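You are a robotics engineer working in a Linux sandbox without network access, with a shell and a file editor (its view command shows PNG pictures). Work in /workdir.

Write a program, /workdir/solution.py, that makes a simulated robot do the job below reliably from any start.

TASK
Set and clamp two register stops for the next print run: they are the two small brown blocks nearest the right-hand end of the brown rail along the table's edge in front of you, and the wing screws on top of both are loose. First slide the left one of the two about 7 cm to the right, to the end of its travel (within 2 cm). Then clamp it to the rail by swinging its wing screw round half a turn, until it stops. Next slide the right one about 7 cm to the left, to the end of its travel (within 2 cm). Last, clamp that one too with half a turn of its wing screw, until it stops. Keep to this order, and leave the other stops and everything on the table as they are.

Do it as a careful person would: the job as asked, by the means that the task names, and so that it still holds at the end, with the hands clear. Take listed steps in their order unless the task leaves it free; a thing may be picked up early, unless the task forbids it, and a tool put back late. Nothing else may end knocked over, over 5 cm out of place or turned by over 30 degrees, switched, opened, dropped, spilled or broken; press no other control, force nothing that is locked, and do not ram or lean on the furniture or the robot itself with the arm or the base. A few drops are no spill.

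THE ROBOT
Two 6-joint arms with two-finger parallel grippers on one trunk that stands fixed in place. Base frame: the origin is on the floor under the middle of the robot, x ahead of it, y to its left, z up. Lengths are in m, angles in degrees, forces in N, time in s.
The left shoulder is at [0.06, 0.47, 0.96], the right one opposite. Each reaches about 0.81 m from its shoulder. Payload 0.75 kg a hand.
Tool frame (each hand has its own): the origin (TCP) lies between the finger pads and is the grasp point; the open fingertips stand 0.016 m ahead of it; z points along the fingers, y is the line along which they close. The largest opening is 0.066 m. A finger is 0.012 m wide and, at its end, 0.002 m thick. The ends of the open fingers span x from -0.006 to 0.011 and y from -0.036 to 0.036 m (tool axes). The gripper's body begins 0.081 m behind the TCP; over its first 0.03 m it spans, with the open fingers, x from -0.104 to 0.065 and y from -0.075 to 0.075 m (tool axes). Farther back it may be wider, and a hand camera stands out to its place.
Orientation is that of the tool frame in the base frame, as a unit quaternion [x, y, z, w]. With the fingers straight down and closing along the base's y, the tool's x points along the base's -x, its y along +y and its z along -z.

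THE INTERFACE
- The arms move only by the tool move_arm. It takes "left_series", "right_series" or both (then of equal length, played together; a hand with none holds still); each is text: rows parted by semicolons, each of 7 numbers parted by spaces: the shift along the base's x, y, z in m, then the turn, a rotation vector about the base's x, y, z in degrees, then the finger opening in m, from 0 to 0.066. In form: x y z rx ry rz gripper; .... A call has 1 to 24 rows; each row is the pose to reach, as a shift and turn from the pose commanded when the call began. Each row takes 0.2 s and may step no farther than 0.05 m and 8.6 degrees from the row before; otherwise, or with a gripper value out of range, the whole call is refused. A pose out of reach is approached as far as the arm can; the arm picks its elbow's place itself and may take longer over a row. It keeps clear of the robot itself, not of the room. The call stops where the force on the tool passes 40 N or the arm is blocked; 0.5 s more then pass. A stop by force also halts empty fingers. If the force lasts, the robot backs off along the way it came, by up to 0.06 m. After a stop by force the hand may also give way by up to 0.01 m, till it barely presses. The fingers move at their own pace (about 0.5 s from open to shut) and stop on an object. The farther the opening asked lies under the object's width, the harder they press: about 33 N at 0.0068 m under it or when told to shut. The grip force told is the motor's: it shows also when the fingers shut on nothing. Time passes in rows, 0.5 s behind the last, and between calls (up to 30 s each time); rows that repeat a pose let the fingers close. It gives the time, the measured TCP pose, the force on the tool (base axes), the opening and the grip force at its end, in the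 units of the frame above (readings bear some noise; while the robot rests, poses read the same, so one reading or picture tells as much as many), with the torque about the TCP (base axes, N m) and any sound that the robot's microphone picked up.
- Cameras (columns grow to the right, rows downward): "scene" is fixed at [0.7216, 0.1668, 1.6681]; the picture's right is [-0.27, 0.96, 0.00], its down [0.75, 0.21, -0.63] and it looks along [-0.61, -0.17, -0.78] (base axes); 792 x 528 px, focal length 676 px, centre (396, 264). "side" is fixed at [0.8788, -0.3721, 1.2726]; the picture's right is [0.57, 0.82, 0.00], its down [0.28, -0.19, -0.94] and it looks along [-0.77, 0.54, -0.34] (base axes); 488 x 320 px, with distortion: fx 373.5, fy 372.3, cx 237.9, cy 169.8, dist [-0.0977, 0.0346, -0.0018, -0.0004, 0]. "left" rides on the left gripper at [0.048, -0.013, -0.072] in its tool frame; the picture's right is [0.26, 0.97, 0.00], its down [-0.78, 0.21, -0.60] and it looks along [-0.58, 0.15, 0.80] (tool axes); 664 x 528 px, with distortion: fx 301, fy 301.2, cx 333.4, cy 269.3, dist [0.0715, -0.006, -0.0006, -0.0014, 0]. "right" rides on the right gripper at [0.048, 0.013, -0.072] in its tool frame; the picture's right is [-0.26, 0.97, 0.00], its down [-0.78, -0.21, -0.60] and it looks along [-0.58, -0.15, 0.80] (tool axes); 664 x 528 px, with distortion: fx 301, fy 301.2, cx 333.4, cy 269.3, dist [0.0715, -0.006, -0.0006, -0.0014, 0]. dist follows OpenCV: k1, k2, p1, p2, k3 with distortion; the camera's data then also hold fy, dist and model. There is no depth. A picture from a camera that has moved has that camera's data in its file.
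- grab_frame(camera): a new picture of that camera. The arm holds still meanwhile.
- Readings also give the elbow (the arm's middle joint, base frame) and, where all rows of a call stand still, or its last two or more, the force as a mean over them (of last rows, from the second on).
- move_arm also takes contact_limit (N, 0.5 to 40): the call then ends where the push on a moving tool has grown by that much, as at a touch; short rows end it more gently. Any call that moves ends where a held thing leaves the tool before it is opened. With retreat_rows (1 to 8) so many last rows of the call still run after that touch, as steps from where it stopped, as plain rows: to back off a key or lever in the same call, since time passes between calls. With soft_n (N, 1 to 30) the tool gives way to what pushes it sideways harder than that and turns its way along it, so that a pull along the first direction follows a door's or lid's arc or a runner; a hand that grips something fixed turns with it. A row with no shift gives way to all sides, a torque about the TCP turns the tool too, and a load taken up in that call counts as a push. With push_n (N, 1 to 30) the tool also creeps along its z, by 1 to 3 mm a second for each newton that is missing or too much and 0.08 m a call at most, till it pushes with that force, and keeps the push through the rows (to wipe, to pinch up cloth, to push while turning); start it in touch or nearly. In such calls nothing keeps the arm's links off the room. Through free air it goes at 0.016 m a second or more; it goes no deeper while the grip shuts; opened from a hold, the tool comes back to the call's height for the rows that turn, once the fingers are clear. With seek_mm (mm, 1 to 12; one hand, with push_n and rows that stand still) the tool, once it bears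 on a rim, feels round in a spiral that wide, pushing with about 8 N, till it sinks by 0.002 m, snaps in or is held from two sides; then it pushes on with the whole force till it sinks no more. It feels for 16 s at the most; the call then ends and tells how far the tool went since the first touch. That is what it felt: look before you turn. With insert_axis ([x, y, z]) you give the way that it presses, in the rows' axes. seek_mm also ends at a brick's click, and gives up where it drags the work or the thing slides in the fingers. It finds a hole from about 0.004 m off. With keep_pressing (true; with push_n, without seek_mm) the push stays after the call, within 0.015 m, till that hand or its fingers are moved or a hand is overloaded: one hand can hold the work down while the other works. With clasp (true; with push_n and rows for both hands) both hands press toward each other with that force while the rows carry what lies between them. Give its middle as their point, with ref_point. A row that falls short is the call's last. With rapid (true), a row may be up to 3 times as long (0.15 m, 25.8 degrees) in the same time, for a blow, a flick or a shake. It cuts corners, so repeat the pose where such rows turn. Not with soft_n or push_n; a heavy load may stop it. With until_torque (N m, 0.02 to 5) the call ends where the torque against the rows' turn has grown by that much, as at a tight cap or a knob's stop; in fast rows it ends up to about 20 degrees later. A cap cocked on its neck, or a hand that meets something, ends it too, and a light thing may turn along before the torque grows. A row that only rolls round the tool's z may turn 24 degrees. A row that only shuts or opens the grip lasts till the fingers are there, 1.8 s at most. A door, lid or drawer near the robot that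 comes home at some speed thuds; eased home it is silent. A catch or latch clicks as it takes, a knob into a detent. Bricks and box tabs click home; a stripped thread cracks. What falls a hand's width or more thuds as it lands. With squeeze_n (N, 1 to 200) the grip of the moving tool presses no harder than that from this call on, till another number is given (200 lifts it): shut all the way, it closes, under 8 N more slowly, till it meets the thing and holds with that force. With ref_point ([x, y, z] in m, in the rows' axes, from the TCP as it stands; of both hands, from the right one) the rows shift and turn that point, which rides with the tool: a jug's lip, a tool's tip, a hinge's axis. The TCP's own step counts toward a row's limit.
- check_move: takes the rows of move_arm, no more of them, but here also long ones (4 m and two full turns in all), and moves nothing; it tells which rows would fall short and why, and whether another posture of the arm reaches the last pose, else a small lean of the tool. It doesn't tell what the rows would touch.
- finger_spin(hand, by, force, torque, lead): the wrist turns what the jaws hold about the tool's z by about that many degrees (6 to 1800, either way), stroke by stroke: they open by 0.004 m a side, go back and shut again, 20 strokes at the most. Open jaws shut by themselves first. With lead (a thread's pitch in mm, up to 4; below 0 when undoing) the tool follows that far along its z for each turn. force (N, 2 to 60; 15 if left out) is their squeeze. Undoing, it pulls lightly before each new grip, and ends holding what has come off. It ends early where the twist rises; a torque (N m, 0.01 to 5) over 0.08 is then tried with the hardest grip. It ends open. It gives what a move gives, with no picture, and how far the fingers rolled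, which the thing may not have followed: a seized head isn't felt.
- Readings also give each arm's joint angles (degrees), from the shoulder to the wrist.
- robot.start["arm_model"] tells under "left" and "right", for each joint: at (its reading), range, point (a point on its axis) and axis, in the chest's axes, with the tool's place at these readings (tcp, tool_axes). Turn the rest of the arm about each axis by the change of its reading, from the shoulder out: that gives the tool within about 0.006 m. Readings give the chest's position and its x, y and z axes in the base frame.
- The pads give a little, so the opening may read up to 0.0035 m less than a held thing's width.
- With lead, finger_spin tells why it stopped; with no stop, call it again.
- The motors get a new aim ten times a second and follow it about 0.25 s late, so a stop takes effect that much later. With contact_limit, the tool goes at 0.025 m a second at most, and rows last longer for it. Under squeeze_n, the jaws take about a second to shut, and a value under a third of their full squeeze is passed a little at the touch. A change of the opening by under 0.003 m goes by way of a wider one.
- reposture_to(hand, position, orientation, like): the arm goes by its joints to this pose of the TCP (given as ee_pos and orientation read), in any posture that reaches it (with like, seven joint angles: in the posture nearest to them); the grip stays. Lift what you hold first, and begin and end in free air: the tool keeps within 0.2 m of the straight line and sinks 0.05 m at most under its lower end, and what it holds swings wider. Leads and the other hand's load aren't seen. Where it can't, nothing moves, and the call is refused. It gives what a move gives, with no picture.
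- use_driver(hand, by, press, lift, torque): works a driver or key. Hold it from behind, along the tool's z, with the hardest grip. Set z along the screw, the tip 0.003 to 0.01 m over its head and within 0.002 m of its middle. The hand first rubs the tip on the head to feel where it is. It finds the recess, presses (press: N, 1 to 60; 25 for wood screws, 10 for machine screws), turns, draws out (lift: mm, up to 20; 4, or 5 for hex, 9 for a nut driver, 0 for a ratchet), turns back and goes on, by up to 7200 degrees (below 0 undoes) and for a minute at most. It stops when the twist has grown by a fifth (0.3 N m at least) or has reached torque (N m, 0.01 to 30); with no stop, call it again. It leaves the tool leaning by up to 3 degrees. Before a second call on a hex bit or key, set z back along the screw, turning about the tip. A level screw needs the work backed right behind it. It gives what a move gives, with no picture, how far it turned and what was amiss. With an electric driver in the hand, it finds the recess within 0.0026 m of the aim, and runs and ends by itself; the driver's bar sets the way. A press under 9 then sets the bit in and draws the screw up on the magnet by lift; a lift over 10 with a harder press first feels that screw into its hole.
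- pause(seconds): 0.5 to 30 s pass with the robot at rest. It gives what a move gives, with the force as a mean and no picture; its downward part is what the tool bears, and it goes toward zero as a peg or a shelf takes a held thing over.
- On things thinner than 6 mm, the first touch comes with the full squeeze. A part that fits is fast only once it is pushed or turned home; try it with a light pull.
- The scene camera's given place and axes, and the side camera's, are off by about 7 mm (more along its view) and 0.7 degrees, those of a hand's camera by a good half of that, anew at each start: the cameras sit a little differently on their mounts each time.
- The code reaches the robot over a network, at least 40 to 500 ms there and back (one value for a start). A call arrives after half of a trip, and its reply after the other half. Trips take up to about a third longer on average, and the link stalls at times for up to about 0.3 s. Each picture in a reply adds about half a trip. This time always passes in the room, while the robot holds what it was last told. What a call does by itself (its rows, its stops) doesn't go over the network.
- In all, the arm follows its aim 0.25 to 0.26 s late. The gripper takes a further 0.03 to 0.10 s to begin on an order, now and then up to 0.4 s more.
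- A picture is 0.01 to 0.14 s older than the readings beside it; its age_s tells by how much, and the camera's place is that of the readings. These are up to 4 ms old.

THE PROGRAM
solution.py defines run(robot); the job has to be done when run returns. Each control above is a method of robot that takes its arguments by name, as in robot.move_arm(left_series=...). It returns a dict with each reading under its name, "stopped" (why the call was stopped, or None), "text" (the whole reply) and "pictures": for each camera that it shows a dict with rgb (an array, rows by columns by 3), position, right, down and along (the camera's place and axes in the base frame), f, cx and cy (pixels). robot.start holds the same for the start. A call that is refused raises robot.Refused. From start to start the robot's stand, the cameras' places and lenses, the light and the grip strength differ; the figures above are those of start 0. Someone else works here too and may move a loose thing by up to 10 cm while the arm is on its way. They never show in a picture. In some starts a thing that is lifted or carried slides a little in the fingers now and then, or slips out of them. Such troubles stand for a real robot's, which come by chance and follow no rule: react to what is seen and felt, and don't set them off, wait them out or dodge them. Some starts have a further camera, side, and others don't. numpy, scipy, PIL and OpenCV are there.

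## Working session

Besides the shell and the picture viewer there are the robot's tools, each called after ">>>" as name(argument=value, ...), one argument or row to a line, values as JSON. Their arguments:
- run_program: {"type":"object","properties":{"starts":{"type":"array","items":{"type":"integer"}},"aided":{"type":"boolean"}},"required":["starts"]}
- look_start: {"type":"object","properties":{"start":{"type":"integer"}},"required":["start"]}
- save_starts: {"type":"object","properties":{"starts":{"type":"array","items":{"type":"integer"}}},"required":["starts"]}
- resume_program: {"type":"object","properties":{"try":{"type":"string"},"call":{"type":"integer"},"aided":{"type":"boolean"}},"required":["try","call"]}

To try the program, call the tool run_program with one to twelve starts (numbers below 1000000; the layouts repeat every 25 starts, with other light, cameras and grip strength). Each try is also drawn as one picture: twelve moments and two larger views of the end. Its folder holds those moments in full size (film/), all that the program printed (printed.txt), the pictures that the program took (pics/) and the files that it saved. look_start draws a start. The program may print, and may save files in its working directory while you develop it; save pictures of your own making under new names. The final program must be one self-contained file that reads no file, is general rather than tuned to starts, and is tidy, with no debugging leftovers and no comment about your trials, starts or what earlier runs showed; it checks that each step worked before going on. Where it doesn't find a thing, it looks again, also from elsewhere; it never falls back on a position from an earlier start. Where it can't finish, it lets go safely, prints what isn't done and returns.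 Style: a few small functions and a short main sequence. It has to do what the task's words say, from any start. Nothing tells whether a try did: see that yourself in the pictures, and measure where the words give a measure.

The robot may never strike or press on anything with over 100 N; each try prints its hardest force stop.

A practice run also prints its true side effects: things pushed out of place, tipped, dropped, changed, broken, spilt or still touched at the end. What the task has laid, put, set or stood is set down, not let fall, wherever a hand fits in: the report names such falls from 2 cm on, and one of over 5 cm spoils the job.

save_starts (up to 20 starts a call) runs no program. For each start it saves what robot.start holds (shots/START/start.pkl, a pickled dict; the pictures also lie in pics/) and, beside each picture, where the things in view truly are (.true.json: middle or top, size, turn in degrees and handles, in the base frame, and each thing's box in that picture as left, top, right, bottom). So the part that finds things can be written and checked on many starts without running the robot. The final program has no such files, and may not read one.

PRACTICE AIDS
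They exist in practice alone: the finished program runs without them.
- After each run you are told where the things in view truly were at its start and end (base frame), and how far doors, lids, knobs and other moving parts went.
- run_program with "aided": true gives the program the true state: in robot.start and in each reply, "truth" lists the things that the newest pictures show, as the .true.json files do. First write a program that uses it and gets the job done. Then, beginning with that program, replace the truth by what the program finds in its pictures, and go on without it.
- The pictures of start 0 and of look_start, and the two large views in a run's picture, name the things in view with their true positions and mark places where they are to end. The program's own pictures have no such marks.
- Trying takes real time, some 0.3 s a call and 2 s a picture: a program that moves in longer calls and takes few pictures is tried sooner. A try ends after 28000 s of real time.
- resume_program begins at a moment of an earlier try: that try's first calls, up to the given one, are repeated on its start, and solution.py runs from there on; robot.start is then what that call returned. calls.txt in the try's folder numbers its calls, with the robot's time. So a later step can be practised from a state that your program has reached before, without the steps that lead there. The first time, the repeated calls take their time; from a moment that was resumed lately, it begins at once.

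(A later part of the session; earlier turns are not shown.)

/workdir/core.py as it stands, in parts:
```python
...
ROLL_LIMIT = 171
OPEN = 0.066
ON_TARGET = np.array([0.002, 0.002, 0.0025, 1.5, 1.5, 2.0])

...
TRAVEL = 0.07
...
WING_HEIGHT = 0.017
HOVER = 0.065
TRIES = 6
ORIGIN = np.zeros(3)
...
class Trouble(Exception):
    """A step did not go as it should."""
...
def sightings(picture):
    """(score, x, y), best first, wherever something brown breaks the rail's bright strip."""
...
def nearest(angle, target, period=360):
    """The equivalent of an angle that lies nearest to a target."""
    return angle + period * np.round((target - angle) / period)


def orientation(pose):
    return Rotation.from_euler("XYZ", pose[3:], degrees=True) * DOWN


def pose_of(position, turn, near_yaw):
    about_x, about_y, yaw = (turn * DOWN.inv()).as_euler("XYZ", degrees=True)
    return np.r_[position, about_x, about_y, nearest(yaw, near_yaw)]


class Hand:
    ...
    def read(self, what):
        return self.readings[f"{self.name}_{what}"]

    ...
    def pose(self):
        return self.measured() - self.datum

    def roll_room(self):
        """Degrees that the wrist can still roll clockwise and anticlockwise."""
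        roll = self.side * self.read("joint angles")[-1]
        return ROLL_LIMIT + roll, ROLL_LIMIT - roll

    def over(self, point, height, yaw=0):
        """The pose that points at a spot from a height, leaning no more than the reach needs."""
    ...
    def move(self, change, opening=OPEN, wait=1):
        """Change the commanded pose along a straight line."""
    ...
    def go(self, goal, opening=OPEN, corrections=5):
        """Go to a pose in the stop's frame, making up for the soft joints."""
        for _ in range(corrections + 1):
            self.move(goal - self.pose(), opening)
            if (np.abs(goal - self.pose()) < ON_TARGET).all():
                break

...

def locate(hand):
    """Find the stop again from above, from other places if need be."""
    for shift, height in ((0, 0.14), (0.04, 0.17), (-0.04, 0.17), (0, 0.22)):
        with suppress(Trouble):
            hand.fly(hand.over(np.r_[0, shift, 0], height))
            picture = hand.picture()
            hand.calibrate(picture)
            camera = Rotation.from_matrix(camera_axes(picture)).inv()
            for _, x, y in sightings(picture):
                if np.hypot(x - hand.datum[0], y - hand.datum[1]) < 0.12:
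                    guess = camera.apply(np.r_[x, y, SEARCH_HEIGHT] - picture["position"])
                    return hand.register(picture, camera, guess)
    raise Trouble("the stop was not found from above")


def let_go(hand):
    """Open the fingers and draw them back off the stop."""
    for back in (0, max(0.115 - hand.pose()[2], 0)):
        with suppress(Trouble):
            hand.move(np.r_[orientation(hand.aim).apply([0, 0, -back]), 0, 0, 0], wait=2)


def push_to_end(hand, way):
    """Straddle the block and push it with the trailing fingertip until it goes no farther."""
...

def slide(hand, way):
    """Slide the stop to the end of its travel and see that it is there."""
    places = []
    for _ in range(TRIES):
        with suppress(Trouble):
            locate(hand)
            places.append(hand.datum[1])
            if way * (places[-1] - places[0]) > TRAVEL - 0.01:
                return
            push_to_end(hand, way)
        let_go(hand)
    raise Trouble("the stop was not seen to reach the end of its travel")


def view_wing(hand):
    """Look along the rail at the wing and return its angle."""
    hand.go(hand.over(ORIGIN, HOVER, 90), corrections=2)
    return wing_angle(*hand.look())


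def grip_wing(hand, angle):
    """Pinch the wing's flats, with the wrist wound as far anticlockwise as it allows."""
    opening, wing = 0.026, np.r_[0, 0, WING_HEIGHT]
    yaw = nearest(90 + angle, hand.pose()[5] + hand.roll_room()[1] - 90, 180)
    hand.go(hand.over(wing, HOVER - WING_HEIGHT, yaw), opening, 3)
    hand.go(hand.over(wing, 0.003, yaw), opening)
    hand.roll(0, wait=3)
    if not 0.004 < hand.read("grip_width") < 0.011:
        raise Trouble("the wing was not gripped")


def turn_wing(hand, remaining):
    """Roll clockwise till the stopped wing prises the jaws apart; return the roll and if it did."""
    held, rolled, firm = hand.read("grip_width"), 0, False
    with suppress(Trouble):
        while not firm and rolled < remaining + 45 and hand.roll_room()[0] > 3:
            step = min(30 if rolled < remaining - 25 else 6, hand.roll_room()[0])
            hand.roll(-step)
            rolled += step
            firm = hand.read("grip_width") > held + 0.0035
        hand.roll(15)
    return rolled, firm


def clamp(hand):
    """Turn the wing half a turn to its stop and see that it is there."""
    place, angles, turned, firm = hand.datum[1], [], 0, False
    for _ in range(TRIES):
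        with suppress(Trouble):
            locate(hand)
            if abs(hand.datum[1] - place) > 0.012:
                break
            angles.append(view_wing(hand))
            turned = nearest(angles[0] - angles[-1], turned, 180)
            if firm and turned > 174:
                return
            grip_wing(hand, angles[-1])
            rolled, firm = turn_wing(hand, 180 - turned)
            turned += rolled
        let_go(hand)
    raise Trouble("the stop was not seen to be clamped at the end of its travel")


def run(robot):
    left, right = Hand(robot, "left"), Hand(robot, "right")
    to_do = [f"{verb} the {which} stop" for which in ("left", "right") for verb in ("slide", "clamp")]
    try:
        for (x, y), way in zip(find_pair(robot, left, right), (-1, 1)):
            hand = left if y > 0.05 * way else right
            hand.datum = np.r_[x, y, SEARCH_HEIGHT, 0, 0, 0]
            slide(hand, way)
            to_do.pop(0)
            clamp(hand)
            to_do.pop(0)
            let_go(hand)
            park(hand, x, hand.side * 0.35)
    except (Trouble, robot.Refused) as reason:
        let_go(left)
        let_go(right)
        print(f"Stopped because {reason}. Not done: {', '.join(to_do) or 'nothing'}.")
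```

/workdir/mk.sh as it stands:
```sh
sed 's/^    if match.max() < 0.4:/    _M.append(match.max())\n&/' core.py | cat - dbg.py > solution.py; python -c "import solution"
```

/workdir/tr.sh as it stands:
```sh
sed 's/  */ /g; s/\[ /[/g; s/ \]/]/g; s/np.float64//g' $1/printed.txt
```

```bash
cd /workdir && ./tr.sh runs/010_start64 | cut -c1-260; ls runs/010_start64
```

```text
[{'name': 'third near register stop', 'centre': [0.443, 0.0, 0.843], 'handles': [[0.438, -0.001, 0.854]], 'moves': 'slides', 'axis': [0.0, -1.0, 0.0], 'now': 0.04, 'shut_open': [-0.04, 0.04]}, {'name': 'third near wing screw', 'centre': [0.438, 0.0, 0.875], 'h
 l t81 [-1.4 1.6 20.2 -10. -7.8 86.3] lag [-1.4 2. -3.7 0.3 0.6 2.] F [-1.5 1.6 9.5] Tz 0.33 g 8.9 21 [40.0, 14.5] 
 l t82 [-1.1 1.6 20.3 -10. -7.8 80.6] lag [-1.1 2. -3.6 0.3 0.6 2.3] F [-15.6 18.4 2.6] Tz 0.38 g 10.1 22 [40.0, 14.5] 
 l t83 [-0.6 1.2 20.6 -10. -7.8 74.4] lag [-0.6 1.6 -3.3 0.3 0.6 2.1] F [-11.9 12.9 4.5] Tz 0.36 g 11.4 22 [40.0, 14.5] 
 l t84 [-0.1 1.4 20.7 -10. -7.9 68.8] lag [-0.1 1.8 -3.2 0.3 0.5 2.4] F [-14.2 18.6 2.9] Tz 0.46 g 12.6 22 [40.0, 14.5] 
 l t85 [0.2 1.8 21. -10.1 -7.9 62.9] lag [0.2 2.2 -2.9 0.2 0.6 2.6] F [-18. 22.1 1.2] Tz 0.55 g 13.4 22 [40.0, 12.3] 
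 l t86 [0.4 1.7 21.1 -10.1 -7.9 57.2] lag [0.4 2.1 -2.8 0.2 0.5 2.9] F [-5.6 6.4 5.5] Tz 0.58 g 13.7 22 [40.0, 7.1] 
 l t87 [0.5 1.6 21.1 -10. -7.9 51.5] lag [0.5 2. -2.8 0.3 0.5 3.1] F [-3.4 4.7 7.] Tz 0.62 g 13.9 22 [40.0, 1.7] 
 l t88 [0.6 1.6 21.2 -10.1 -7.9 46.8] lag [0.6 2. -2.7 0.2 0.6 4.4] F [-11. 12.9 4.] Tz 0.96 g 15.1 22 [40.0, -0.1] 
 l t89 [0.2 0.5 21.2 -10.1 -7.8 39.5] lag [0.2 0.9 -2.7 0.2 0.6 3.1] F [-16. 18.7 0.9] Tz 0.69 g 17.8 22 [40.0, -0.1] 
 
calls.txt
film
film.png
grip.png
grip2.png
pics
printed.txt
solution.py
```

View /workdir/runs/010_start64/grip.png

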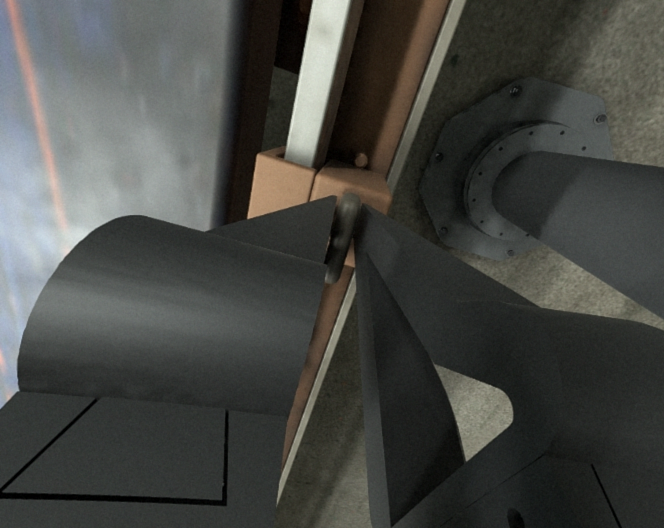

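```bash
cd /workdir && ls runs/010_start64/pics runs/009_start64 && ./tr.sh runs/009_start58 | sed -n 28,75p | cut -c1-200
```

```text
runs/009_start64:
calls.txt
film
film.png
log.pkl
pics
printed.txt
solution.py

runs/010_start64/pics:
079_left.json
079_left.png
090_left.json
090_left.png
 l t23 [1.4 -17.7 3.8 -4.7 -0.9 0.] lag [0.9 7.8 -7.1 1.4 0.9 0.2] F [-14.3 17.8 0.9] Tz -0.02 g 44.2 1 [] 
 l t24 [0.5 -30.7 1.7 -7. -2.4 0.1] lag [1.6 6.6 -9.5 1.2 0.9 0.4] F [8.1 -5.6 4.3] Tz -0.09 g 44.2 1 [] 
 l t25 [-0.7 -41.6 0.1 -8.8 -4. -0.] lag [1.3 7.3 -13.3 1.4 1.2 0.3] F [5.8 -4.4 2.5] Tz -0.08 g 44.2 1 [] 
 l t27 [-1.5 -51.6 1.6 -10.2 -5.4 0.1] lag [0.2 8.9 -15.7 2. 1.4 0.5] F [-9.2 12.9 -0.8] Tz -0.08 g 44.2 1 [] 
 l t28 [-1.8 -66.2 6.8 -12.6 -7.1 -0.1] lag [-1.1 5.7 -12.9 1.7 1.1 0.4] F [3. -1.9 3.6] Tz -0.03 g 44.2 0 [] 
 l t29 [0.2 -71.9 6.5 -14.2 -8.2 -0.3] lag [-0.3 5.3 -10.3 1.6 0.8 0.1] F [2.2 -0.3 5.6] Tz -0.04 g 44.8 2 [] 
 l t31 [2.2 -72.3 4.1 -14.5 -8.7 0.3] lag [2.5 10.1 -10.1 2.1 0.7 0.4] F [1.8 3.9 7.4] Tz -0.04 g 45.6 4 [] 
 l t32 [-3.6 -9.9 -3.3 -14.8 -8.4 0.5] lag [-3.3 2.2 -17.5 1.8 1. 0.6] F [9.9 -12.7 1.] Tz 0.01 g 65.6 0 [] 
== push_to_end None
 l t33 [-3.8 -9.6 -3.7 -14.8 -8.4 0.4] lag [-3.5 2.5 -17.9 1.8 1.1 0.5] F [8.5 -11.4 0.9] Tz -0.08 g 65.6 0 [] 
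 l t36 [-19.9 24.5 92.3 -13.7 -7.4 0.6] lag [-1.7 0.1 -33. 2.8 2.1 0.7] F [1.6 -3.1 -8.6] Tz 0.03 g 65.6 0 [] 
 l t38 fly [415.5 29.2 999.7 -12.1 -7.7 -1.2] lag [-0.6 1.8 -7.3 0.4 0.7 0.2] [50.4, 34.3, 0.0, 53.3, 1.9, 79.0, 49.9] 
FIT fing 0.74 [0.2 -0.1 -0.4] [0.8 0. -0.1]
SIGHT [(34, (0.433), (-0.006))]
FIT stop 0.52 [-2.3 1.1 -0.9] [0.7 -0.2 0.9]
DATUM [437.1 -0.5 859.8 -2.2 1.3 -1.1]
== slide None
 l t39 fly [415.8 25.7 995.7 -13.1 -7.4 -1.1] lag [-0.9 2.4 -6. 1.1 0.7 0.3] [50.4, 34.8, 0.0, 53.1, 2.5, 78.6, 50.0] 
FIT fing 0.73 [0.3 -0.1 -0.5] [0.9 -0.9 0.2]
SIGHT [(41, (0.435), (-0.008))]
FIT stop 0.55 [-2.4 1. -0.9] [-0.9 2. 1.1]
DATUM [437.2 0.6 860.2 -2.2 1.3 -1.2]
 l t44 [-9.7 10. 62.8 -9.8 -7.6 89.5] lag [-2.1 1.9 -6.8 0.7 0.6 -0.2] F [-10.1 14.1 -0.6] Tz -0.06 g 65.6 0 [] 
FIT stop 0.56 [2.3 1.3 0.5] [-1. 0. 1.9]
DATUM [437.5 -1.9 862.8 0.3 2.5 -0.4]
== view_wing -13.0
 l t46 [-6.3 9.2 62.7 -10.4 -8.6 77.6] lag [-1.3 2.4 -7.8 0.9 0.4 0.4] F [-18.3 21. -4.5] Tz 0.06 g 25.6 0 [] 
 l t47 [-1. 1.6 22.2 -10.5 -8.5 76.8] lag [-1.8 3.4 -5.5 0.9 0.4 0.2] F [-5.1 6.5 6.5] Tz -0.02 g 25.8 0 [] 
 l t49 [-3.3 -0.1 21.4 -10.7 -7.8 76.7] lag [-4.1 1.7 -6.3 0.7 1.1 0.1] F [-5.6 4.9 6.8] Tz 0.02 g 7.6 27 [] 
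== grip_wing None
 l t51 [-5.1 0.2 21.4 -10.5 -7.5 47.5] lag [-5.9 2. -6.3 0.9 1.3 0.9] F [-12.2 13.2 6.6] Tz 0.15 g 7.8 26 [] 
 l t53 [-6.8 2. 20.9 -10. -7.2 17.6] lag [-7.6 3.8 -6.8 1.4 1.7 1.] F [-24.9 26.8 4.5] Tz 0.17 g 7.6 25 [] 
 l t54 [-7.7 2.8 21.3 -9.6 -7. 9.] lag [0. 0. 0. 0. 0. 0.] F [-5.1 5.4 -0.8] Tz -0.02 g 7.0 26 [] stopped in row 3 (left hand): the force on the tool passed its limit at 40 N (the readings are from af
== turn_wing (60, False)
 l t56 [-4.9 1.9 25.3 -10.3 -7.6 8.9] lag [2.8 -0.9 4. -0.7 -0.6 -0.2] F [16.4 -19.4 8.7] Tz -0.07 g 65.2 0 [] 
 l t59 [-14.6 14.7 92.8 -8.4 -5.9 9.3] lag [0.5 -3.2 -20.7 1.2 1.1 0.2] F [0.6 -1.4 -7.2] Tz -0.02 g 65.6 0 [] 
 l t60 fly [415.4 25.3 998.3 -11.1 -6.6 -0.4] lag [-0.4 -1. -29.4 2.2 2.1 0.3] [50.7, 39.3, 0.0, 48.5, 2.2, 82.6, 50.8] 
FIT fing 0.77 [0.3 -0.1 -0.5] [1.1 0.1 0.2]
SIGHT [(34, (0.435), (0.022))]
FIT stop 0.57 [-2.1 1. -0.8] [-0.1 -3.6 0.1]
DATUM [437.4 22.6 860.6 -1.8 1.2 -1.1]
TROUBLE clamp the stop was not seen to be clamped at the end of its travel
 l t62 [-22.6 2.2 108.1 -6.9 -5.7 1.] lag [-0.6 -0.5 -29.6 2.3 2.1 0.3] F [18.4 -22.6 3.7] Tz 0.02 g 65.6 0 [] 
 l t63 [-23.5 3.7 112. -6.8 -5.6 1.] lag [-0.7 -0.2 -32.3 2.4 2.2 0.3] F [1.2 -1. -7.9] Tz 0.01 g 65.6 0 [] 
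 r t65 [435.9 -550.6 1130.1 0.1 1.5 -0.] lag [3.4 -0.6 -9.9 0.1 1.5 -0.] F [-1.6 -0.2 -1.3] Tz 0.01 g 66.0 0 [] 
 r t66 [435.9 -550.5 1130.1 0.1 1.5 -0.] lag [3.4 -0.5 -9.9 0.1 1.5 -0.] F [-0.8 0.3 -0.9] Tz 0.03 g 66.0 0 [] 
Stopped because the stop was not seen to be clamped at the end of its travel. Not done: clamp the left stop, slide the right stop, clamp the right stop.
 
```

```bash
cd /workdir && cat > circ.py <<'EOF'
import sys,re,numpy as np
np.set_printoptions(precision=1,suppress=True,linewidth=200)
for d in sys.argv[1:]:
    L=[l.replace('np.float64','') for l in open(d+'/printed.txt')]
    for k,l in enumerate(L):
        if l.startswith('== grip_wing'):
            rows=[];j=k-1
            while j<len(L) and not L[j].startswith('== turn_wing'):
                m=re.search(r'^\s+([lr]) t\d+ \[(.*?)\] lag.* g (\S+) (\S+)',L[j])
                if m: rows.append([*map(float,m.group(2).split()),float(m.group(3)),float(m.group(4))]); hand=m.group(1)
                j+=1
            R=np.array(rows); R=R[R[:,5]>R[0,5]-155]
            if len(R)<3 or np.ptp(R[:,5])<50: continue
            psi=np.radians(R[:,5]); n=np.c_[-np.sin(psi),np.cos(psi)]
            c=np.linalg.lstsq(n,(n*R[:,:2]).sum(1),rcond=None)[0]
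            pre=[*map(float,re.search(r'\[(.*?)\]',L[k-2]).group(1).split())]
            D=[m for m in L[:k] if m.startswith('DATUM')][-2:]
            D=np.array([[*map(float,re.search(r'\[(.*?)\]',m).group(1).split())] for m in D])
            print(d[5:],hand,'c',c,'pre',np.array(pre),'w',R[:,6].min(),R[:,6].max(),'N',R[0,7],'dD',D[1]-D[0])
EOF
python circ.py runs/007* runs/008* runs/009*
```

```text
008_start11 l c [ 0.7 -0.5] pre [-0.2 -0.6 20.3 -0.1  0.2 75.7] w 7.6 7.8 N 33.0 dD [ 0.   2.1  3.4 -0.8  0.5  0.7]
008_start11 r c [-0.7 -0.7] pre [ 0.9  0.4 20.8 -0.  -0.3 90.4] w 7.6 7.8 N 33.0 dD [-0.2  1.1  2.2  0.3  0.  -0.1]
008_start18 l c [-0.8  1.3] pre [ 0.3 -0.9 21.2 -0.4 -0.1 76.1] w 7.3 7.7 N 33.0 dD [ 0.5 -2.3  0.4  2.5  1.6 -0.3]
008_start18 r c [-1.3  0.4] pre [ 0.9  0.2 20.3  0.3 -0.6 89.6] w 7.3 7.7 N 33.0 dD [-0.8  0.5  3.1  1.3  0.3  0.6]
008_start2 l c [-0.1 -0.5] pre [ 0.4  0.3 19.2  0.  -0.3 76.8] w 7.5 7.8 N 25.0 dD [-0.1  1.5  4.  -0.3  1.1  0.3]
008_start2 r c [-0.5 -0.9] pre [-0.4 -0.2 19.5  0.  -0.  90. ] w 7.5 7.8 N 25.0 dD [-0.7  1.5  4.9 -0.5  0.   0.3]
008_start5 l c [-2.1  2.2] pre [ -0.7   0.1  22.4 -10.6  -8.6  76.5] w 7.2 8.4 N 33.0 dD [-2.7 -0.6  5.2  1.9  0.9  0.3]
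008_start5 l c [-1.6  0.7] pre [ -0.7  -0.4  21.8 -10.   -8.4 -36.7] w 7.6 11.4 N 33.0 dD [-2.1 -1.   3.9  1.9  1.   0.3]
008_start5 r c [-0.9 -0.7] pre [-0.5  0.1 19.3  0.4  0.2 89. ] w 7.6 7.6 N 33.0 dD [0.6 1.3 2.6 0.8 0.6 0.4]
009_start50 l c [-0.7  0.5] pre [ 1.  -1.6 21.9 -0.2 -0.4 76.8] w 7.5 7.8 N 27.0 dD [ 0.5 -1.2  1.2  1.9  1.3 -0.3]
009_start50 r c [-1. -1.] pre [-0.5 -0.9 20.8  0.3  0.1 88.9] w 7.5 7.8 N 27.0 dD [-0.6  0.   2.2  1.8  0.4  0.3]
009_start58 l c [-2.3  3.5] pre [ -1.    1.6  22.2 -10.5  -8.5  76.8] w 7.0 7.8 N 27.0 dD [ 0.3 -2.5  2.6  2.5  1.2  0.8]
009_start60 l c [-2.3  1.6] pre [ -1.3   2.2  22.  -10.6  -8.4  77. ] w 7.6 9.2 N 33.0 dD [-0.8  1.   3.8 -1.1  0.2  0. ]
009_start60 r c [-0.7 -0.6] pre [ 0.4 -0.6 19.4  0.3 -0.3 89.9] w 7.6 7.6 N 33.0 dD [-0.9  2.   3.6 -0.1 -0.1  0.4]
009_start64 l c [-1.8  1.8] pre [  0.1   0.1  22.  -10.1  -8.4  77. ] w 6.4 8.6 N 22.0 dD [-0.7  0.7  4.2  0.1  0.3  0.5]
009_start67 l c [-0.6 -0.7] pre [ 0.1 -1.  20.4 -0.2  0.1 78. ] w 7.6 7.9 N 27.0 dD [1.1 0.7 2.  0.7 1.3 0. ]
009_start67 r c [-0.5 -0.5] pre [ 0.4 -0.  19.7  0.  -0.4 89.5] w 7.6 7.9 N 27.0 dD [-0.8  1.8  2.8 -0.6 -0.4  0.1]
009_start71 l c [-0.5 -0.4] pre [ 0.5 -0.3 20.7 -0.3  0.1 78. ] w 7.4 7.8 N 33.0 dD [ 0.4  0.9  2.7  0.4  1.2 -0.1]
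009_start71 r c [-0.6 -0.5] pre [ 0.2 -1.3 19.7 -0.2  0.1 89.5] w 7.4 7.8 N 33.0 dD [-0.8  2.   3.  -0.8  0.   0.2]
```

```bash
cd /workdir && python summ.py runs/008* runs/009* | grep -E '^##|turn' | cut -c1-190
```

```text
## runs/008_start0 fing 0.75 stop 0.58 wing [] maxF 37
## runs/008_start11 fing 0.7 stop 0.52 wing ['-14.0', '-11.0', '0.5', '0.0'] maxF 29
   turn (204, True) 0.43/8.6/13.5 0.54/8.8/8.9 0.53/9.0/3.2 0.76/9.5/-0.1 1.00/10.7/-0.1
   turn (207.1, True) 0.67/8.2/9.2 0.70/8.4/4.5 0.79/8.6/-0.0 1.17/10.1/-0.1 1.21/10.9/-0.1
## runs/008_start18 fing 0.68 stop 0.54 wing ['-13.5', '-13.5', '-0.5', '0.5'] maxF 31
   turn (204, True) 0.51/8.8/13.0 0.58/9.1/9.3 0.59/9.5/5.9 0.64/10.1/2.5 0.86/10.9/-0.1
   turn (204, True) 0.49/8.0/11.8 0.63/8.4/8.5 0.73/8.8/3.3 0.84/9.1/-0.1 1.14/10.5/-0.1
## runs/008_start2 fing 0.67 stop 0.52 wing ['-13.0', '-13.0', '0.0', '0.0'] maxF 29
   turn (210, True) 0.57/9.1/10.9 0.61/9.1/5.5 0.71/9.4/0.5 1.08/10.4/-0.0 1.03/12.7/-0.1
   turn (204, True) 0.60/8.8/15.1 0.66/9.1/10.2 0.72/9.1/5.0 0.70/9.4/0.2 0.87/11.2/-0.0
## runs/008_start5 fing 0.75 stop 0.51 wing ['-13.5', '53.0', '-14.0', '-1.0', '-1.0'] maxF 36
   turn (90, False) 0.08/8.4/179.9 0.14/8.4/150.2 0.37/8.0/121.1 0.24/7.6/91.3
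   turn (90, True) 0.55/9.9/16.8 0.55/10.3/11.9 0.59/10.3/7.0 0.67/10.6/1.9 1.01/11.4/-0.1
   turn (210, True) 0.58/8.4/7.4 0.56/8.7/2.1 0.86/9.1/-0.1 1.17/10.6/-0.1 1.36/12.9/-0.1
## runs/009_start50 fing 0.74 stop 0.55 wing ['-13.0', '-12.000000000000002', '-1.0', '-1.0'] maxF 25
   turn (210, True) 0.51/9.9/[ 0.55/10.2/[ 0.62/10.2/[ 0.78/10.9/[ 0.91/12.9/[
   turn (204, True) 0.59/8.5/[ 0.59/8.5/[ 0.61/8.8/[ 0.77/9.5/[ 0.85/11.2/[
## runs/009_start58 fing 0.73 stop 0.49 wing ['-13.0'] maxF 37
   turn (60, False) -0.02/25.8/[ 0.02/7.6/[ 0.15/7.8/[ 0.17/7.6/[
## runs/009_start60 fing 0.71 stop 0.5 wing ['-13.0', '-13.5', '0.0', '0.0'] maxF 26
   turn (210, True) 0.63/9.2/[ 0.65/9.9/[ 0.71/10.2/[ 0.97/11.6/[ 1.15/13.5/[
   turn (210, True) 0.51/8.9/[ 0.58/9.2/[ 0.73/9.2/[ 1.02/10.6/[ 1.26/12.5/[
## runs/009_start64 fing 0.75 stop 0.52 wing ['-13.0', '0.5', '1.0', '-1.0', '0.0', '-0.5'] maxF 32
   turn (192, True) 0.12/6.4/[ 0.26/7.0/[ 0.41/8.8/[ 0.42/10.4/[ 0.54/11.9/[
   turn (24, True) 0.29/9.0/[ 0.40/10.1/[ 0.38/11.3/[ 0.44/12.6/[
   turn (24, True) 0.29/8.9/[ 0.48/10.1/[ 0.53/11.5/[ 0.42/12.8/[
   turn (24, True) 0.38/8.6/[ 0.36/10.2/[ 0.25/11.4/[ 0.38/12.1/[
   turn (24, True) 0.39/8.6/[ 0.37/10.0/[ 0.30/11.4/[ 0.39/12.6/[
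   turn (24, True) 0.36/8.9/[ 0.38/10.0/[ 0.38/11.2/[ 0.38/12.6/[
## runs/009_start67 fing 0.75 stop 0.52 wing ['-12.000000000000002', '-14.0', '0.0', '-1.0', '-0.5'] maxF 25
   turn (210, True) 0.51/9.2/[ 0.57/9.2/[ 0.73/9.6/[ 0.74/10.6/[ 0.95/12.5/[
   turn (204, False) 0.54/8.9/[ 0.56/8.9/[ 0.56/8.9/[ 0.72/9.2/[ 0.89/10.9/[
   turn (30, True) 0.20/7.6/[ 0.43/8.3/[ 0.60/9.2/[ 0.97/10.9/[ 1.13/12.9/[
## runs/009_start71 fing 0.69 stop 0.44 wing ['-12.000000000000002', '-13.0', '0.0', '-0.5'] maxF 31
   turn (210, True) 0.54/8.5/[ 0.66/8.9/[ 0.75/8.9/[ 0.91/10.4/[ 1.13/12.2/[
   turn (210, True) 0.58/8.9/[ 0.57/9.6/[ 0.69/9.6/[ 0.94/10.4/[ 1.19/12.6/[
```

```bash
cd /workdir && cp core.py core_v1.py && python - <<'EOF'
s=open('core.py').read()
def rep(a,b):
    global s
    assert s.count(a)==1,a
    s=s.replace(a,b)
rep('''OPEN = 0.066
''','''OPEN, AJAR = 0.066, 0.024
''')
rep('''    """Open the fingers and draw them back off the stop."""
    for back in (0, max(0.115 - hand.pose()[2], 0)):
        with suppress(Trouble):
            hand.move(np.r_[orientation(hand.aim).apply([0, 0, -back]), 0, 0, 0], wait=2)
''','''    """Ease the fingers off, draw them back, and open them wide only clear of the stop."""
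    eased, rise = np.clip(hand.read("grip_width"), AJAR, OPEN), max(0.115 - hand.pose()[2], 0)
    for back, opening in ((0, eased), (rise, eased), (0, OPEN)):
        with suppress(Trouble):
            hand.move(np.r_[orientation(hand.aim).apply([0, 0, -back]), 0, 0, 0], opening, wait=2)
''')
rep('''def slide(hand, way):
    """Slide the stop to the end of its travel and see that it is there."""
    places = []
    for _ in range(TRIES):
        with suppress(Trouble):
            locate(hand)
            places.append(hand.datum[1])
            if way * (places[-1] - places[0]) > TRAVEL - 0.01:
                return
            push_to_end(hand, way)
''','''def slide(hand, way, end):
    """Slide the stop to the end of its travel and see that it is there."""
    for _ in range(TRIES):
        with suppress(Trouble):
            locate(hand)
            if way * (end - hand.datum[1]) < 0.008:
                return
            push_to_end(hand, way)
''')
rep('''    opening, wing = 0.026, np.r_[0, 0, WING_HEIGHT]
    yaw = nearest(90 + angle, hand.pose()[5] + hand.roll_room()[1] - 90, 180)
    hand.go(hand.over(wing, HOVER - WING_HEIGHT, yaw), opening, 3)
    hand.go(hand.over(wing, 0.003, yaw), opening)
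''','''    stem = np.r_[0, 0, 0.009]  # leaning fingers centre on this point under the wing
    yaw = nearest(90 + angle, hand.pose()[5] + hand.roll_room()[1] - 90, 180)
    hand.go(hand.over(stem, HOVER - stem[2], yaw), AJAR, 3)
    hand.go(hand.over(stem, 0.0115, yaw), AJAR)
''')
rep('''        while not firm and rolled < remaining + 45 and hand.roll_room()[0] > 3:''',
'''        while not firm and rolled < remaining + 50 and hand.roll_room()[0] > 3:''')
rep('''            firm = hand.read("grip_width") > held + 0.0035
''','''            prised, twist = hand.read("grip_width") - held, hand.read("torque")[2]
            firm = prised > (0.0035 if twist > 0.85 else 0.007)
''')
rep('''def clamp(hand):
    """Turn the wing half a turn to its stop and see that it is there."""
    place, angles, turned, firm = hand.datum[1], [], 0, False
    for _ in range(TRIES):
        with suppress(Trouble):
            locate(hand)
            if abs(hand.datum[1] - place) > 0.012:
                break
''','''def clamp(hand, way, end):
    """Turn the wing half a turn to its stop and see that it is there."""
    angles, turned, firm = [], 0, False
    for _ in range(TRIES):
        with suppress(Trouble):
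            if turned < STILL_LOOSE:
                slide(hand, way, end)
            else:
                locate(hand)
            if abs(end - hand.datum[1]) > 0.018:
                break
''')
rep('''            slide(hand, way)
            to_do.pop(0)
            clamp(hand)
''','''            locate(hand)
            end = hand.datum[1] + way * TRAVEL
            slide(hand, way, end)
            to_do.pop(0)
            clamp(hand, way, end)
''')
rep('''HOVER = 0.065
''','''STILL_LOOSE = 100     # turn of the wing up to which the stop slides freely
HOVER = 0.065
''')
open('core.py','w').write(s)
EOF
sed -i 's/np.r_\[0,0,0,0,0,0\]//' dbg.py; sh mk.sh; awk 'length>100' core.py
```

```text
    bar = place + turn.apply([0, 0, WING_HEIGHT]) + along * np.linspace(-0.0115, 0.0115, 24)[:, None]
        return pose_of(self.read("ee_pos"), Rotation.from_quat(self.read("orientation")), self.aim[5])
    seen = [s for name in ("scene", "left", "right") for s in sightings(robot.start["pictures"][name])]
    to_do = [f"{verb} the {which} stop" for which in ("left", "right") for verb in ("slide", "clamp")]
```

```bash
cd /workdir && python - <<'EOF'
s=open('core.py').read()
def rep(a,b):
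    global s
    assert s.count(a)==1,a
    s=s.replace(a,b)
i=s.index('def slide('); j=s.index('def view_wing')
s=s[:i]+'''def slide(hand, way, end):
    """Slide the stop to the end of its travel and see that it is there."""
    for _ in range(TRIES):
        if way * (end - hand.datum[1]) < 0.01:
            return
        with suppress(Trouble):
            push_to_end(hand, way)
        let_go(hand)
        locate(hand)
    raise Trouble("the stop was not seen to reach the end of its travel")


'''+s[j:]
i=s.index('def clamp('); j=s.index('def run(')
s=s[:i]+'''def clamp(hand, way, end):
    """Turn the wing half a turn to its stop and see that it is there."""
    angles, turned, firm = [], 0, False
    for _ in range(TRIES):
        with suppress(Trouble):
            angles.append(view_wing(hand))
            turned = nearest(angles[0] - angles[-1], turned, 180)
            if firm and turned > 174:
                return
            grip_wing(hand, angles[-1])
            rolled, firm = turn_wing(hand, 180 - turned)
            turned += rolled
        let_go(hand)
        locate(hand)
        if turned < STILL_LOOSE:
            slide(hand, way, end)
        elif abs(end - hand.datum[1]) > 0.018:
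            break
    raise Trouble("the stop was not seen to be clamped at the end of its travel")


'''+s[j:]
rep('''    bar = place + turn.apply([0, 0, WING_HEIGHT]) + along * np.linspace(-0.0115, 0.0115, 24)[:, None]
''','''    middle = place + turn.apply([0, 0, WING_HEIGHT])
    bar = middle + along * np.linspace(-0.0115, 0.0115, 24)[:, None]
''')
rep('''        return pose_of(self.read("ee_pos"), Rotation.from_quat(self.read("orientation")), self.aim[5])
''','''        turn = Rotation.from_quat(self.read("orientation"))
        return pose_of(self.read("ee_pos"), turn, self.aim[5])
''')
rep('''    seen = [s for name in ("scene", "left", "right") for s in sightings(robot.start["pictures"][name])]
''','''    pictures = robot.start["pictures"]
    seen = [s for name in ("scene", "left", "right") for s in sightings(pictures[name])]
''')
rep('''    to_do = [f"{verb} the {which} stop" for which in ("left", "right") for verb in ("slide", "clamp")]
''','''    to_do = ["slide the left stop", "clamp the left stop",
             "slide the right stop", "clamp the right stop"]
''')
open('core.py','w').write(s)
EOF
sh mk.sh; awk 'length>100' core.py; sed -n '/^def let_go/,$p' core.py
```

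```text
def let_go(hand):
    """Ease the fingers off, draw them back, and open them wide only clear of the stop."""
    eased, rise = np.clip(hand.read("grip_width"), AJAR, OPEN), max(0.115 - hand.pose()[2], 0)
    for back, opening in ((0, eased), (rise, eased), (0, OPEN)):
        with suppress(Trouble):
            hand.move(np.r_[orientation(hand.aim).apply([0, 0, -back]), 0, 0, 0], opening, wait=2)


def push_to_end(hand, way):
    """Straddle the block and push it with the trailing fingertip until it goes no farther."""
    opening, depth = 0.044, 0.004
    tip_first = np.r_[0, 0, 0, 4 * way, 0, 0]
    hand.go(hand.over(ORIGIN, HOVER) + tip_first, corrections=1)
    hand.look()
    hand.go(hand.over(ORIGIN, HOVER) + tip_first, corrections=1)
    hand.go(hand.over(ORIGIN, depth) + tip_first, corrections=3)
    start = hand.pose()[1]
    for count in range(12):
        before = hand.pose()[1]
        step = 0.012 if abs(before - start) < TRAVEL - 0.006 else 0.006
        hand.go(hand.over(np.r_[0, before + way * step, 0], depth) + tip_first, opening, 0)
        if count and way * (hand.pose()[1] - before) < 0.35 * step:
            break
    hand.datum[1] += hand.pose()[1] - way * (opening - BLOCK_WIDTH) / 2
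    hand.move(np.r_[0, -way * step, 0, 0, 0, 0])


def slide(hand, way, end):
    """Slide the stop to the end of its travel and see that it is there."""
    for _ in range(TRIES):
        if way * (end - hand.datum[1]) < 0.01:
            return
        with suppress(Trouble):
            push_to_end(hand, way)
        let_go(hand)
        locate(hand)
    raise Trouble("the stop was not seen to reach the end of its travel")


def view_wing(hand):
    """Look along the rail at the wing and return its angle."""
    hand.go(hand.over(ORIGIN, HOVER, 90), corrections=2)
    return wing_angle(*hand.look())


def grip_wing(hand, angle):
    """Pinch the wing's flats, with the wrist wound as far anticlockwise as it allows."""
    stem = np.r_[0, 0, 0.009]  # leaning fingers centre on this point under the wing
    yaw = nearest(90 + angle, hand.pose()[5] + hand.roll_room()[1] - 90, 180)
    hand.go(hand.over(stem, HOVER - stem[2], yaw), AJAR, 3)
    hand.go(hand.over(stem, 0.0115, yaw), AJAR)
    hand.roll(0, wait=3)
    if not 0.004 < hand.read("grip_width") < 0.011:
        raise Trouble("the wing was not gripped")


def turn_wing(hand, remaining):
    """Roll clockwise till the stopped wing prises the jaws apart; return the roll and if it did."""
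    held, rolled, firm = hand.read("grip_width"), 0, False
    with suppress(Trouble):
        while not firm and rolled < remaining + 50 and hand.roll_room()[0] > 3:
            step = min(30 if rolled < remaining - 25 else 6, hand.roll_room()[0])
            hand.roll(-step)
            rolled += step
            prised, twist = hand.read("grip_width") - held, hand.read("torque")[2]
            firm = prised > (0.0035 if twist > 0.85 else 0.007)
        hand.roll(15)
    return rolled, firm


def clamp(hand, way, end):
    """Turn the wing half a turn to its stop and see that it is there."""
    angles, turned, firm = [], 0, False
    for _ in range(TRIES):
        with suppress(Trouble):
            angles.append(view_wing(hand))
            turned = nearest(angles[0] - angles[-1], turned, 180)
            if firm and turned > 174:
                return
            grip_wing(hand, angles[-1])
            rolled, firm = turn_wing(hand, 180 - turned)
            turned += rolled
        let_go(hand)
        locate(hand)
        if turned < STILL_LOOSE:
            slide(hand, way, end)
        elif abs(end - hand.datum[1]) > 0.018:
            break
    raise Trouble("the stop was not seen to be clamped at the end of its travel")


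def run(robot):
    left, right = Hand(robot, "left"), Hand(robot, "right")
    to_do = ["slide the left stop", "clamp the left stop",
             "slide the right stop", "clamp the right stop"]
    try:
        for (x, y), way in zip(find_pair(robot, left, right), (-1, 1)):
            hand = left if y > 0.05 * way else right
            hand.datum = np.r_[x, y, SEARCH_HEIGHT, 0, 0, 0]
            locate(hand)
            end = hand.datum[1] + way * TRAVEL
            slide(hand, way, end)
            to_do.pop(0)
            clamp(hand, way, end)
            to_do.pop(0)
            let_go(hand)
            park(hand, x, hand.side * 0.35)
    except (Trouble, robot.Refused) as reason:
        let_go(left)
        let_go(right)
        print(f"Stopped because {reason}. Not done: {', '.join(to_do) or 'nothing'}.")
```

>>> run_program(
  starts=[58,64,5,83,89,70],
)

```text
start 58: the program ran to its end; ended at 182 s after 121 calls; force stops 0; side effects: none; picture: runs/011_start58/film.png
truly, at the start (base frame, m): third near register stop middle [0.443, 0.07, 0.843], slid to -0.03 (shut -0.04, open 0.04); third near wing screw middle [0.438, 0.07, 0.875], turned to 180.0 degrees (shut 0.0, open 180.0); fourth near register stop middle [0.442, -0.43, 0.843], slid to 0.03 (shut -0.04, open 0.04); fourth near wing screw middle [0.438, -0.43, 0.875], turned to 180.0 degrees (shut 0.0, open 180.0); second near wing screw middle [0.438, 0.497, 0.875], turned to 0.0 degrees (shut 0.0, open 180.0); second near register stop middle [0.443, 0.497, 0.843], slid to 0.0 (shut -0.04, open 0.04); wide squeegee middle [0.53, 0.596, 0.895], turned -91.0 degrees; front panel of the fourth station middle [0.698, -0.413, 0.85], its own corners [[0.656, -0.269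, 0.85], [0.656, -0.558, 0.85], [0.765, -0.558, 0.85], [0.766, -0.269, 0.85]], 100% lying open
truly, at the end (base frame, m): third near register stop middle [0.443, 0.0, 0.843], slid to 0.04 (shut -0.04, open 0.04); third near wing screw middle [0.438, 0.0, 0.875], turned to -0.0 degrees (shut 0.0, open 180.0); fourth near register stop middle [0.442, -0.36, 0.843], slid to -0.04 (shut -0.04, open 0.04); fourth near wing screw middle [0.438, -0.36, 0.875], turned to -0.0 degrees (shut 0.0, open 180.0); wide squeegee middle [0.53, 0.596, 0.895], turned -91.0 degrees; front panel of the fourth station middle [0.698, -0.413, 0.85], its own corners [[0.656, -0.269, 0.85], [0.656, -0.558, 0.85], [0.765, -0.558, 0.85], [0.766, -0.269, 0.85]], 100% lying open
truly, parts that move: third near register stop slides from -40 (shut) to 40 (open) mm: -30 at the start, -30 to 40 on the way, 40 at the end; third near wing screw turns from 0 (shut) to 180 (open) degrees: 180 at the start, -0.1 to 180 on the way, -0 at the end; fourth near register stop slides from -40 (shut) to 40 (open) mm: 30 at the start, -40 to 30 on the way, -40 at the end; fourth near wing screw turns from 0 (shut) to 180 (open) degrees: 180 at the start, -0 to 180 on the way, -0 at the end; second near wing screw turns from 0 (shut) to 180 (open) degrees: 0 at the start, 0 to 0 on the way, 0 at the end; second near register stop slides from -40 (shut) to 40 (open) mm: 0 at the start, 0 to 0 on the way, 0 at the end

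start 64: the program ran to its end; ended at 156 s after 116 calls; force stops 0; side effects: none; picture: runs/011_start64/film.png
truly, at the start (base frame, m): third near register stop middle [0.443, 0.07, 0.843], slid to -0.03 (shut -0.04, open 0.04); third near wing screw middle [0.438, 0.07, 0.875], turned to 180.0 degrees (shut 0.0, open 180.0); fourth near register stop middle [0.442, -0.43, 0.843], slid to 0.03 (shut -0.04, open 0.04); fourth near wing screw middle [0.438, -0.43, 0.875], turned to 180.0 degrees (shut 0.0, open 180.0)
truly, at the end (base frame, m): third near register stop middle [0.443, 0.0, 0.843], slid to 0.04 (shut -0.04, open 0.04); third near wing screw middle [0.438, 0.0, 0.875], turned to -0.0 degrees (shut 0.0, open 180.0); fourth near register stop middle [0.442, -0.36, 0.843], slid to -0.04 (shut -0.04, open 0.04); fourth near wing screw middle [0.438, -0.36, 0.875], turned to -0.0 degrees (shut 0.0, open 180.0); second near register stop middle [0.443, 0.497, 0.843], slid to 0.0 (shut -0.04, open 0.04); wide squeegee middle [0.53, 0.596, 0.895], turned -91.0 degrees; front panel of the fourth station middle [0.698, -0.413, 0.85], its own corners [[0.656, -0.269, 0.85], [0.656, -0.558, 0.85], [0.765, -0.558, 0.85], [0.766, -0.269, 0.85]], 100% lying open
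truly, parts that move: third near register stop slides from -40 (shut) to 40 (open) mm: -30 at the start, -30 to 40 on the way, 40 at the end; third near wing screw turns from 0 (shut) to 180 (open) degrees: 180 at the start, -0.1 to 180 on the way, -0 at the end; fourth near register stop slides from -40 (shut) to 40 (open) mm: 30 at the start, -40 to 30 on the way, -40 at the end; fourth near wing screw turns from 0 (shut) to 180 (open) degrees: 180 at the start, -0 to 180 on the way, -0 at the end; second near wing screw turns from 0 (shut) to 180 (open) degrees: 0 at the start, 0 to 0 on the way, 0 at the end; second near register stop slides from -40 (shut) to 40 (open) mm: 0 at the start, 0 to 0 on the way, 0 at the end

start 5: the program ran to its end; ended at 228 s after 134 calls; force stops 1, the hardest at 40 N; side effects: none; picture: runs/011_start5/film.png
truly, at the start (base frame, m): third near register stop middle [0.443, 0.07, 0.843], slid to -0.03 (shut -0.04, open 0.04); third near wing screw middle [0.438, 0.07, 0.875], turned to 180.0 degrees (shut 0.0, open 180.0); fourth near register stop middle [0.442, -0.43, 0.843], slid to 0.03 (shut -0.04, open 0.04); fourth near wing screw middle [0.438, -0.43, 0.875], turned to 180.0 degrees (shut 0.0, open 180.0); second near wing screw middle [0.438, 0.497, 0.875], turned to 0.0 degrees (shut 0.0, open 180.0); second near register stop middle [0.443, 0.497, 0.843], slid to 0.0 (shut -0.04, open 0.04); wide squeegee middle [0.53, 0.596, 0.895], turned -91.0 degrees; front panel of the fourth station middle [0.698, -0.413, 0.85], its own corners [[0.656, -0.269, 0.85], [0.656, -0.558, 0.85], [0.765, -0.558, 0.85], [0.766, -0.269, 0.85]], 100% lying open
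truly, at the end (base frame, m): third near register stop middle [0.443, 0.007, 0.843], slid to 0.0327 (shut -0.04, open 0.04); third near wing screw middle [0.438, 0.007, 0.875], turned to -0.0 degrees (shut 0.0, open 180.0); fourth near register stop middle [0.442, -0.36, 0.843], slid to -0.04 (shut -0.04, open 0.04); fourth near wing screw middle [0.438, -0.36, 0.875], turned to -0.1 degrees (shut 0.0, open 180.0); second near register stop middle [0.443, 0.497, 0.843], slid to 0.0 (shut -0.04, open 0.04); wide squeegee middle [0.53, 0.596, 0.895], turned -91.0 degrees; front panel of the fourth station middle [0.698, -0.413, 0.85], its own corners [[0.656, -0.269, 0.85], [0.656, -0.558, 0.85], [0.765, -0.558, 0.85], [0.766, -0.269, 0.85]], 100% lying open
truly, parts that move: third near register stop slides from -40 (shut) to 40 (open) mm: -30 at the start, -30 to 40 on the way, 32.7 at the end; third near wing screw turns from 0 (shut) to 180 (open) degrees: 180 at the start, -0.1 to 180 on the way, -0 at the end; fourth near register stop slides from -40 (shut) to 40 (open) mm: 30 at the start, -40 to 30 on the way, -40 at the end; fourth near wing screw turns from 0 (shut) to 180 (open) degrees: 180 at the start, -0.1 to 180 on the way, -0.1 at the end; second near wing screw turns from 0 (shut) to 180 (open) degrees: 0 at the start, 0 to 0 on the way, 0 at the end; second near register stop slides from -40 (shut) to 40 (open) mm: 0 at the start, 0 to 0 on the way, 0 at the end

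start 83: the program ran to its end; ended at 168 s after 119 calls; force stops 0; side effects: none; picture: runs/011_start83/film.png
truly, at the start (base frame, m): third near register stop middle [0.443, 0.07, 0.843], slid to -0.03 (shut -0.04, open 0.04); third near wing screw middle [0.438, 0.07, 0.875], turned to 180.0 degrees (shut 0.0, open 180.0); fourth near register stop middle [0.443, -0.43, 0.843], slid to 0.03 (shut -0.04, open 0.04); fourth near wing screw middle [0.438, -0.43, 0.875], turned to 180.0 degrees (shut 0.0, open 180.0); second near wing screw middle [0.438, 0.497, 0.875], turned to 0.0 degrees (shut 0.0, open 180.0); second near register stop middle [0.443, 0.497, 0.843], slid to 0.0 (shut -0.04, open 0.04); wide squeegee middle [0.53, 0.596, 0.895], turned -91.0 degrees
truly, at the end (base frame, m): third near register stop middle [0.443, 0.0, 0.843], slid to 0.04 (shut -0.04, open 0.04); third near wing screw middle [0.438, 0.0, 0.875], turned to -0.0 degrees (shut 0.0, open 180.0); fourth near register stop middle [0.443, -0.36, 0.843], slid to -0.04 (shut -0.04, open 0.04); fourth near wing screw middle [0.438, -0.36, 0.875], turned to -0.0 degrees (shut 0.0, open 180.0); second near register stop middle [0.443, 0.497, 0.843], slid to 0.0 (shut -0.04, open 0.04); wide squeegee middle [0.53, 0.596, 0.895], turned -91.0 degrees; front panel of the fourth station middle [0.698, -0.413, 0.85], its own corners [[0.656, -0.269, 0.85], [0.656, -0.558, 0.85], [0.766, -0.558, 0.85], [0.766, -0.269, 0.85]], 100% lying open
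truly, parts that move: third near register stop slides from -40 (shut) to 40 (open) mm: -30 at the start, -30 to 40 on the way, 40 at the end; third near wing screw turns from 0 (shut) to 180 (open) degrees: 180 at the start, -0 to 180 on the way, -0 at the end; fourth near register stop slides from -40 (shut) to 40 (open) mm: 30 at the start, -40 to 30 on the way, -40 at the end; fourth near wing screw turns from 0 (shut) to 180 (open) degrees: 180 at the start, -0.1 to 180 on the way, -0 at the end; second near wing screw turns from 0 (shut) to 180 (open) degrees: 0 at the start, 0 to 0 on the way, 0 at the end; second near register stop slides from -40 (shut) to 40 (open) mm: 0 at the start, 0 to 0 on the way, 0 at the end

start 89: the program ran to its end; ended at 187 s after 121 calls; force stops 0; side effects: none; picture: runs/011_start89/film.png
truly, at the start (base frame, m): third near register stop middle [0.443, 0.07, 0.843], slid to -0.03 (shut -0.04, open 0.04); third near wing screw middle [0.438, 0.07, 0.875], turned to 180.0 degrees (shut 0.0, open 180.0); fourth near register stop middle [0.442, -0.43, 0.843], slid to 0.03 (shut -0.04, open 0.04); fourth near wing screw middle [0.438, -0.43, 0.875], turned to 180.0 degrees (shut 0.0, open 180.0); second near wing screw middle [0.438, 0.497, 0.875], turned to 0.0 degrees (shut 0.0, open 180.0); second near register stop middle [0.443, 0.497, 0.843], slid to 0.0 (shut -0.04, open 0.04); wide squeegee middle [0.53, 0.596, 0.895], turned -91.0 degrees; front panel of the fourth station middle [0.698, -0.413, 0.85], its own corners [[0.656, -0.269, 0.85], [0.656, -0.558, 0.85], [0.765, -0.558, 0.85], [0.766, -0.269, 0.85]], 100% lying open
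truly, at the end (base frame, m): third near register stop middle [0.443, 0.0, 0.843], slid to 0.04 (shut -0.04, open 0.04); third near wing screw middle [0.438, 0.0, 0.875], turned to -0.0 degrees (shut 0.0, open 180.0); fourth near register stop middle [0.442, -0.36, 0.843], slid to -0.04 (shut -0.04, open 0.04); fourth near wing screw middle [0.438, -0.36, 0.875], turned to -0.1 degrees (shut 0.0, open 180.0); second near register stop middle [0.443, 0.497, 0.843], slid to 0.0 (shut -0.04, open 0.04); wide squeegee middle [0.53, 0.596, 0.895], turned -91.0 degrees; front panel of the fourth station middle [0.698, -0.413, 0.85], its own corners [[0.656, -0.269, 0.85], [0.656, -0.558, 0.85], [0.765, -0.558, 0.85], [0.766, -0.269, 0.85]], 100% lying open
truly, parts that move: third near register stop slides from -40 (shut) to 40 (open) mm: -30 at the start, -30 to 40 on the way, 40 at the end; third near wing screw turns from 0 (shut) to 180 (open) degrees: 180 at the start, -0.1 to 180 on the way, -0 at the end; fourth near register stop slides from -40 (shut) to 40 (open) mm: 30 at the start, -40 to 30 on the way, -40 at the end; fourth near wing screw turns from 0 (shut) to 180 (open) degrees: 180 at the start, -0.1 to 180 on the way, -0.1 at the end; second near wing screw turns from 0 (shut) to 180 (open) degrees: 0 at the start, 0 to 0 on the way, 0 at the end; second near register stop slides from -40 (shut) to 40 (open) mm: 0 at the start, 0 to 0 on the way, 0 at the end

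start 70: the program ran to its end; ended at 152 s after 118 calls; force stops 0; side effects: none; picture: runs/011_start70/film.png
truly, at the start (base frame, m): third near register stop middle [0.443, 0.07, 0.843], slid to -0.03 (shut -0.04, open 0.04); third near wing screw middle [0.438, 0.07, 0.875], turned to 180.0 degrees (shut 0.0, open 180.0); fourth near register stop middle [0.442, -0.43, 0.843], slid to 0.03 (shut -0.04, open 0.04); fourth near wing screw middle [0.438, -0.43, 0.875], turned to 180.0 degrees (shut 0.0, open 180.0); second near wing screw middle [0.438, 0.497, 0.875], turned to 0.0 degrees (shut 0.0, open 180.0); second near register stop middle [0.443, 0.497, 0.843], slid to 0.0 (shut -0.04, open 0.04); wide squeegee middle [0.53, 0.596, 0.895], turned -91.0 degrees
truly, at the end (base frame, m): third near register stop middle [0.443, 0.0, 0.843], slid to 0.0399 (shut -0.04, open 0.04); third near wing screw middle [0.438, 0.0, 0.875], turned to -0.0 degrees (shut 0.0, open 180.0); fourth near register stop middle [0.442, -0.36, 0.843], slid to -0.04 (shut -0.04, open 0.04); fourth near wing screw middle [0.438, -0.36, 0.875], turned to -0.0 degrees (shut 0.0, open 180.0); second near register stop middle [0.443, 0.497, 0.843], slid to 0.0 (shut -0.04, open 0.04); wide squeegee middle [0.53, 0.596, 0.895], turned -91.0 degrees; front panel of the fourth station middle [0.698, -0.413, 0.85], its own corners [[0.656, -0.269, 0.85], [0.656, -0.558, 0.85], [0.765, -0.558, 0.85], [0.766, -0.269, 0.85]], 100% lying open
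truly, parts that move: third near register stop slides from -40 (shut) to 40 (open) mm: -30 at the start, -30 to 40 on the way, 39.9 at the end; third near wing screw turns from 0 (shut) to 180 (open) degrees: 180 at the start, -0 to 180 on the way, -0 at the end; fourth near register stop slides from -40 (shut) to 40 (open) mm: 30 at the start, -40 to 30 on the way, -40 at the end; fourth near wing screw turns from 0 (shut) to 180 (open) degrees: 180 at the start, -0.1 to 180 on the way, -0 at the end; second near wing screw turns from 0 (shut) to 180 (open) degrees: 0 at the start, 0 to 0 on the way, 0 at the end; second near register stop slides from -40 (shut) to 40 (open) mm: 0 at the start, 0 to 0 on the way, 0 at the end
```

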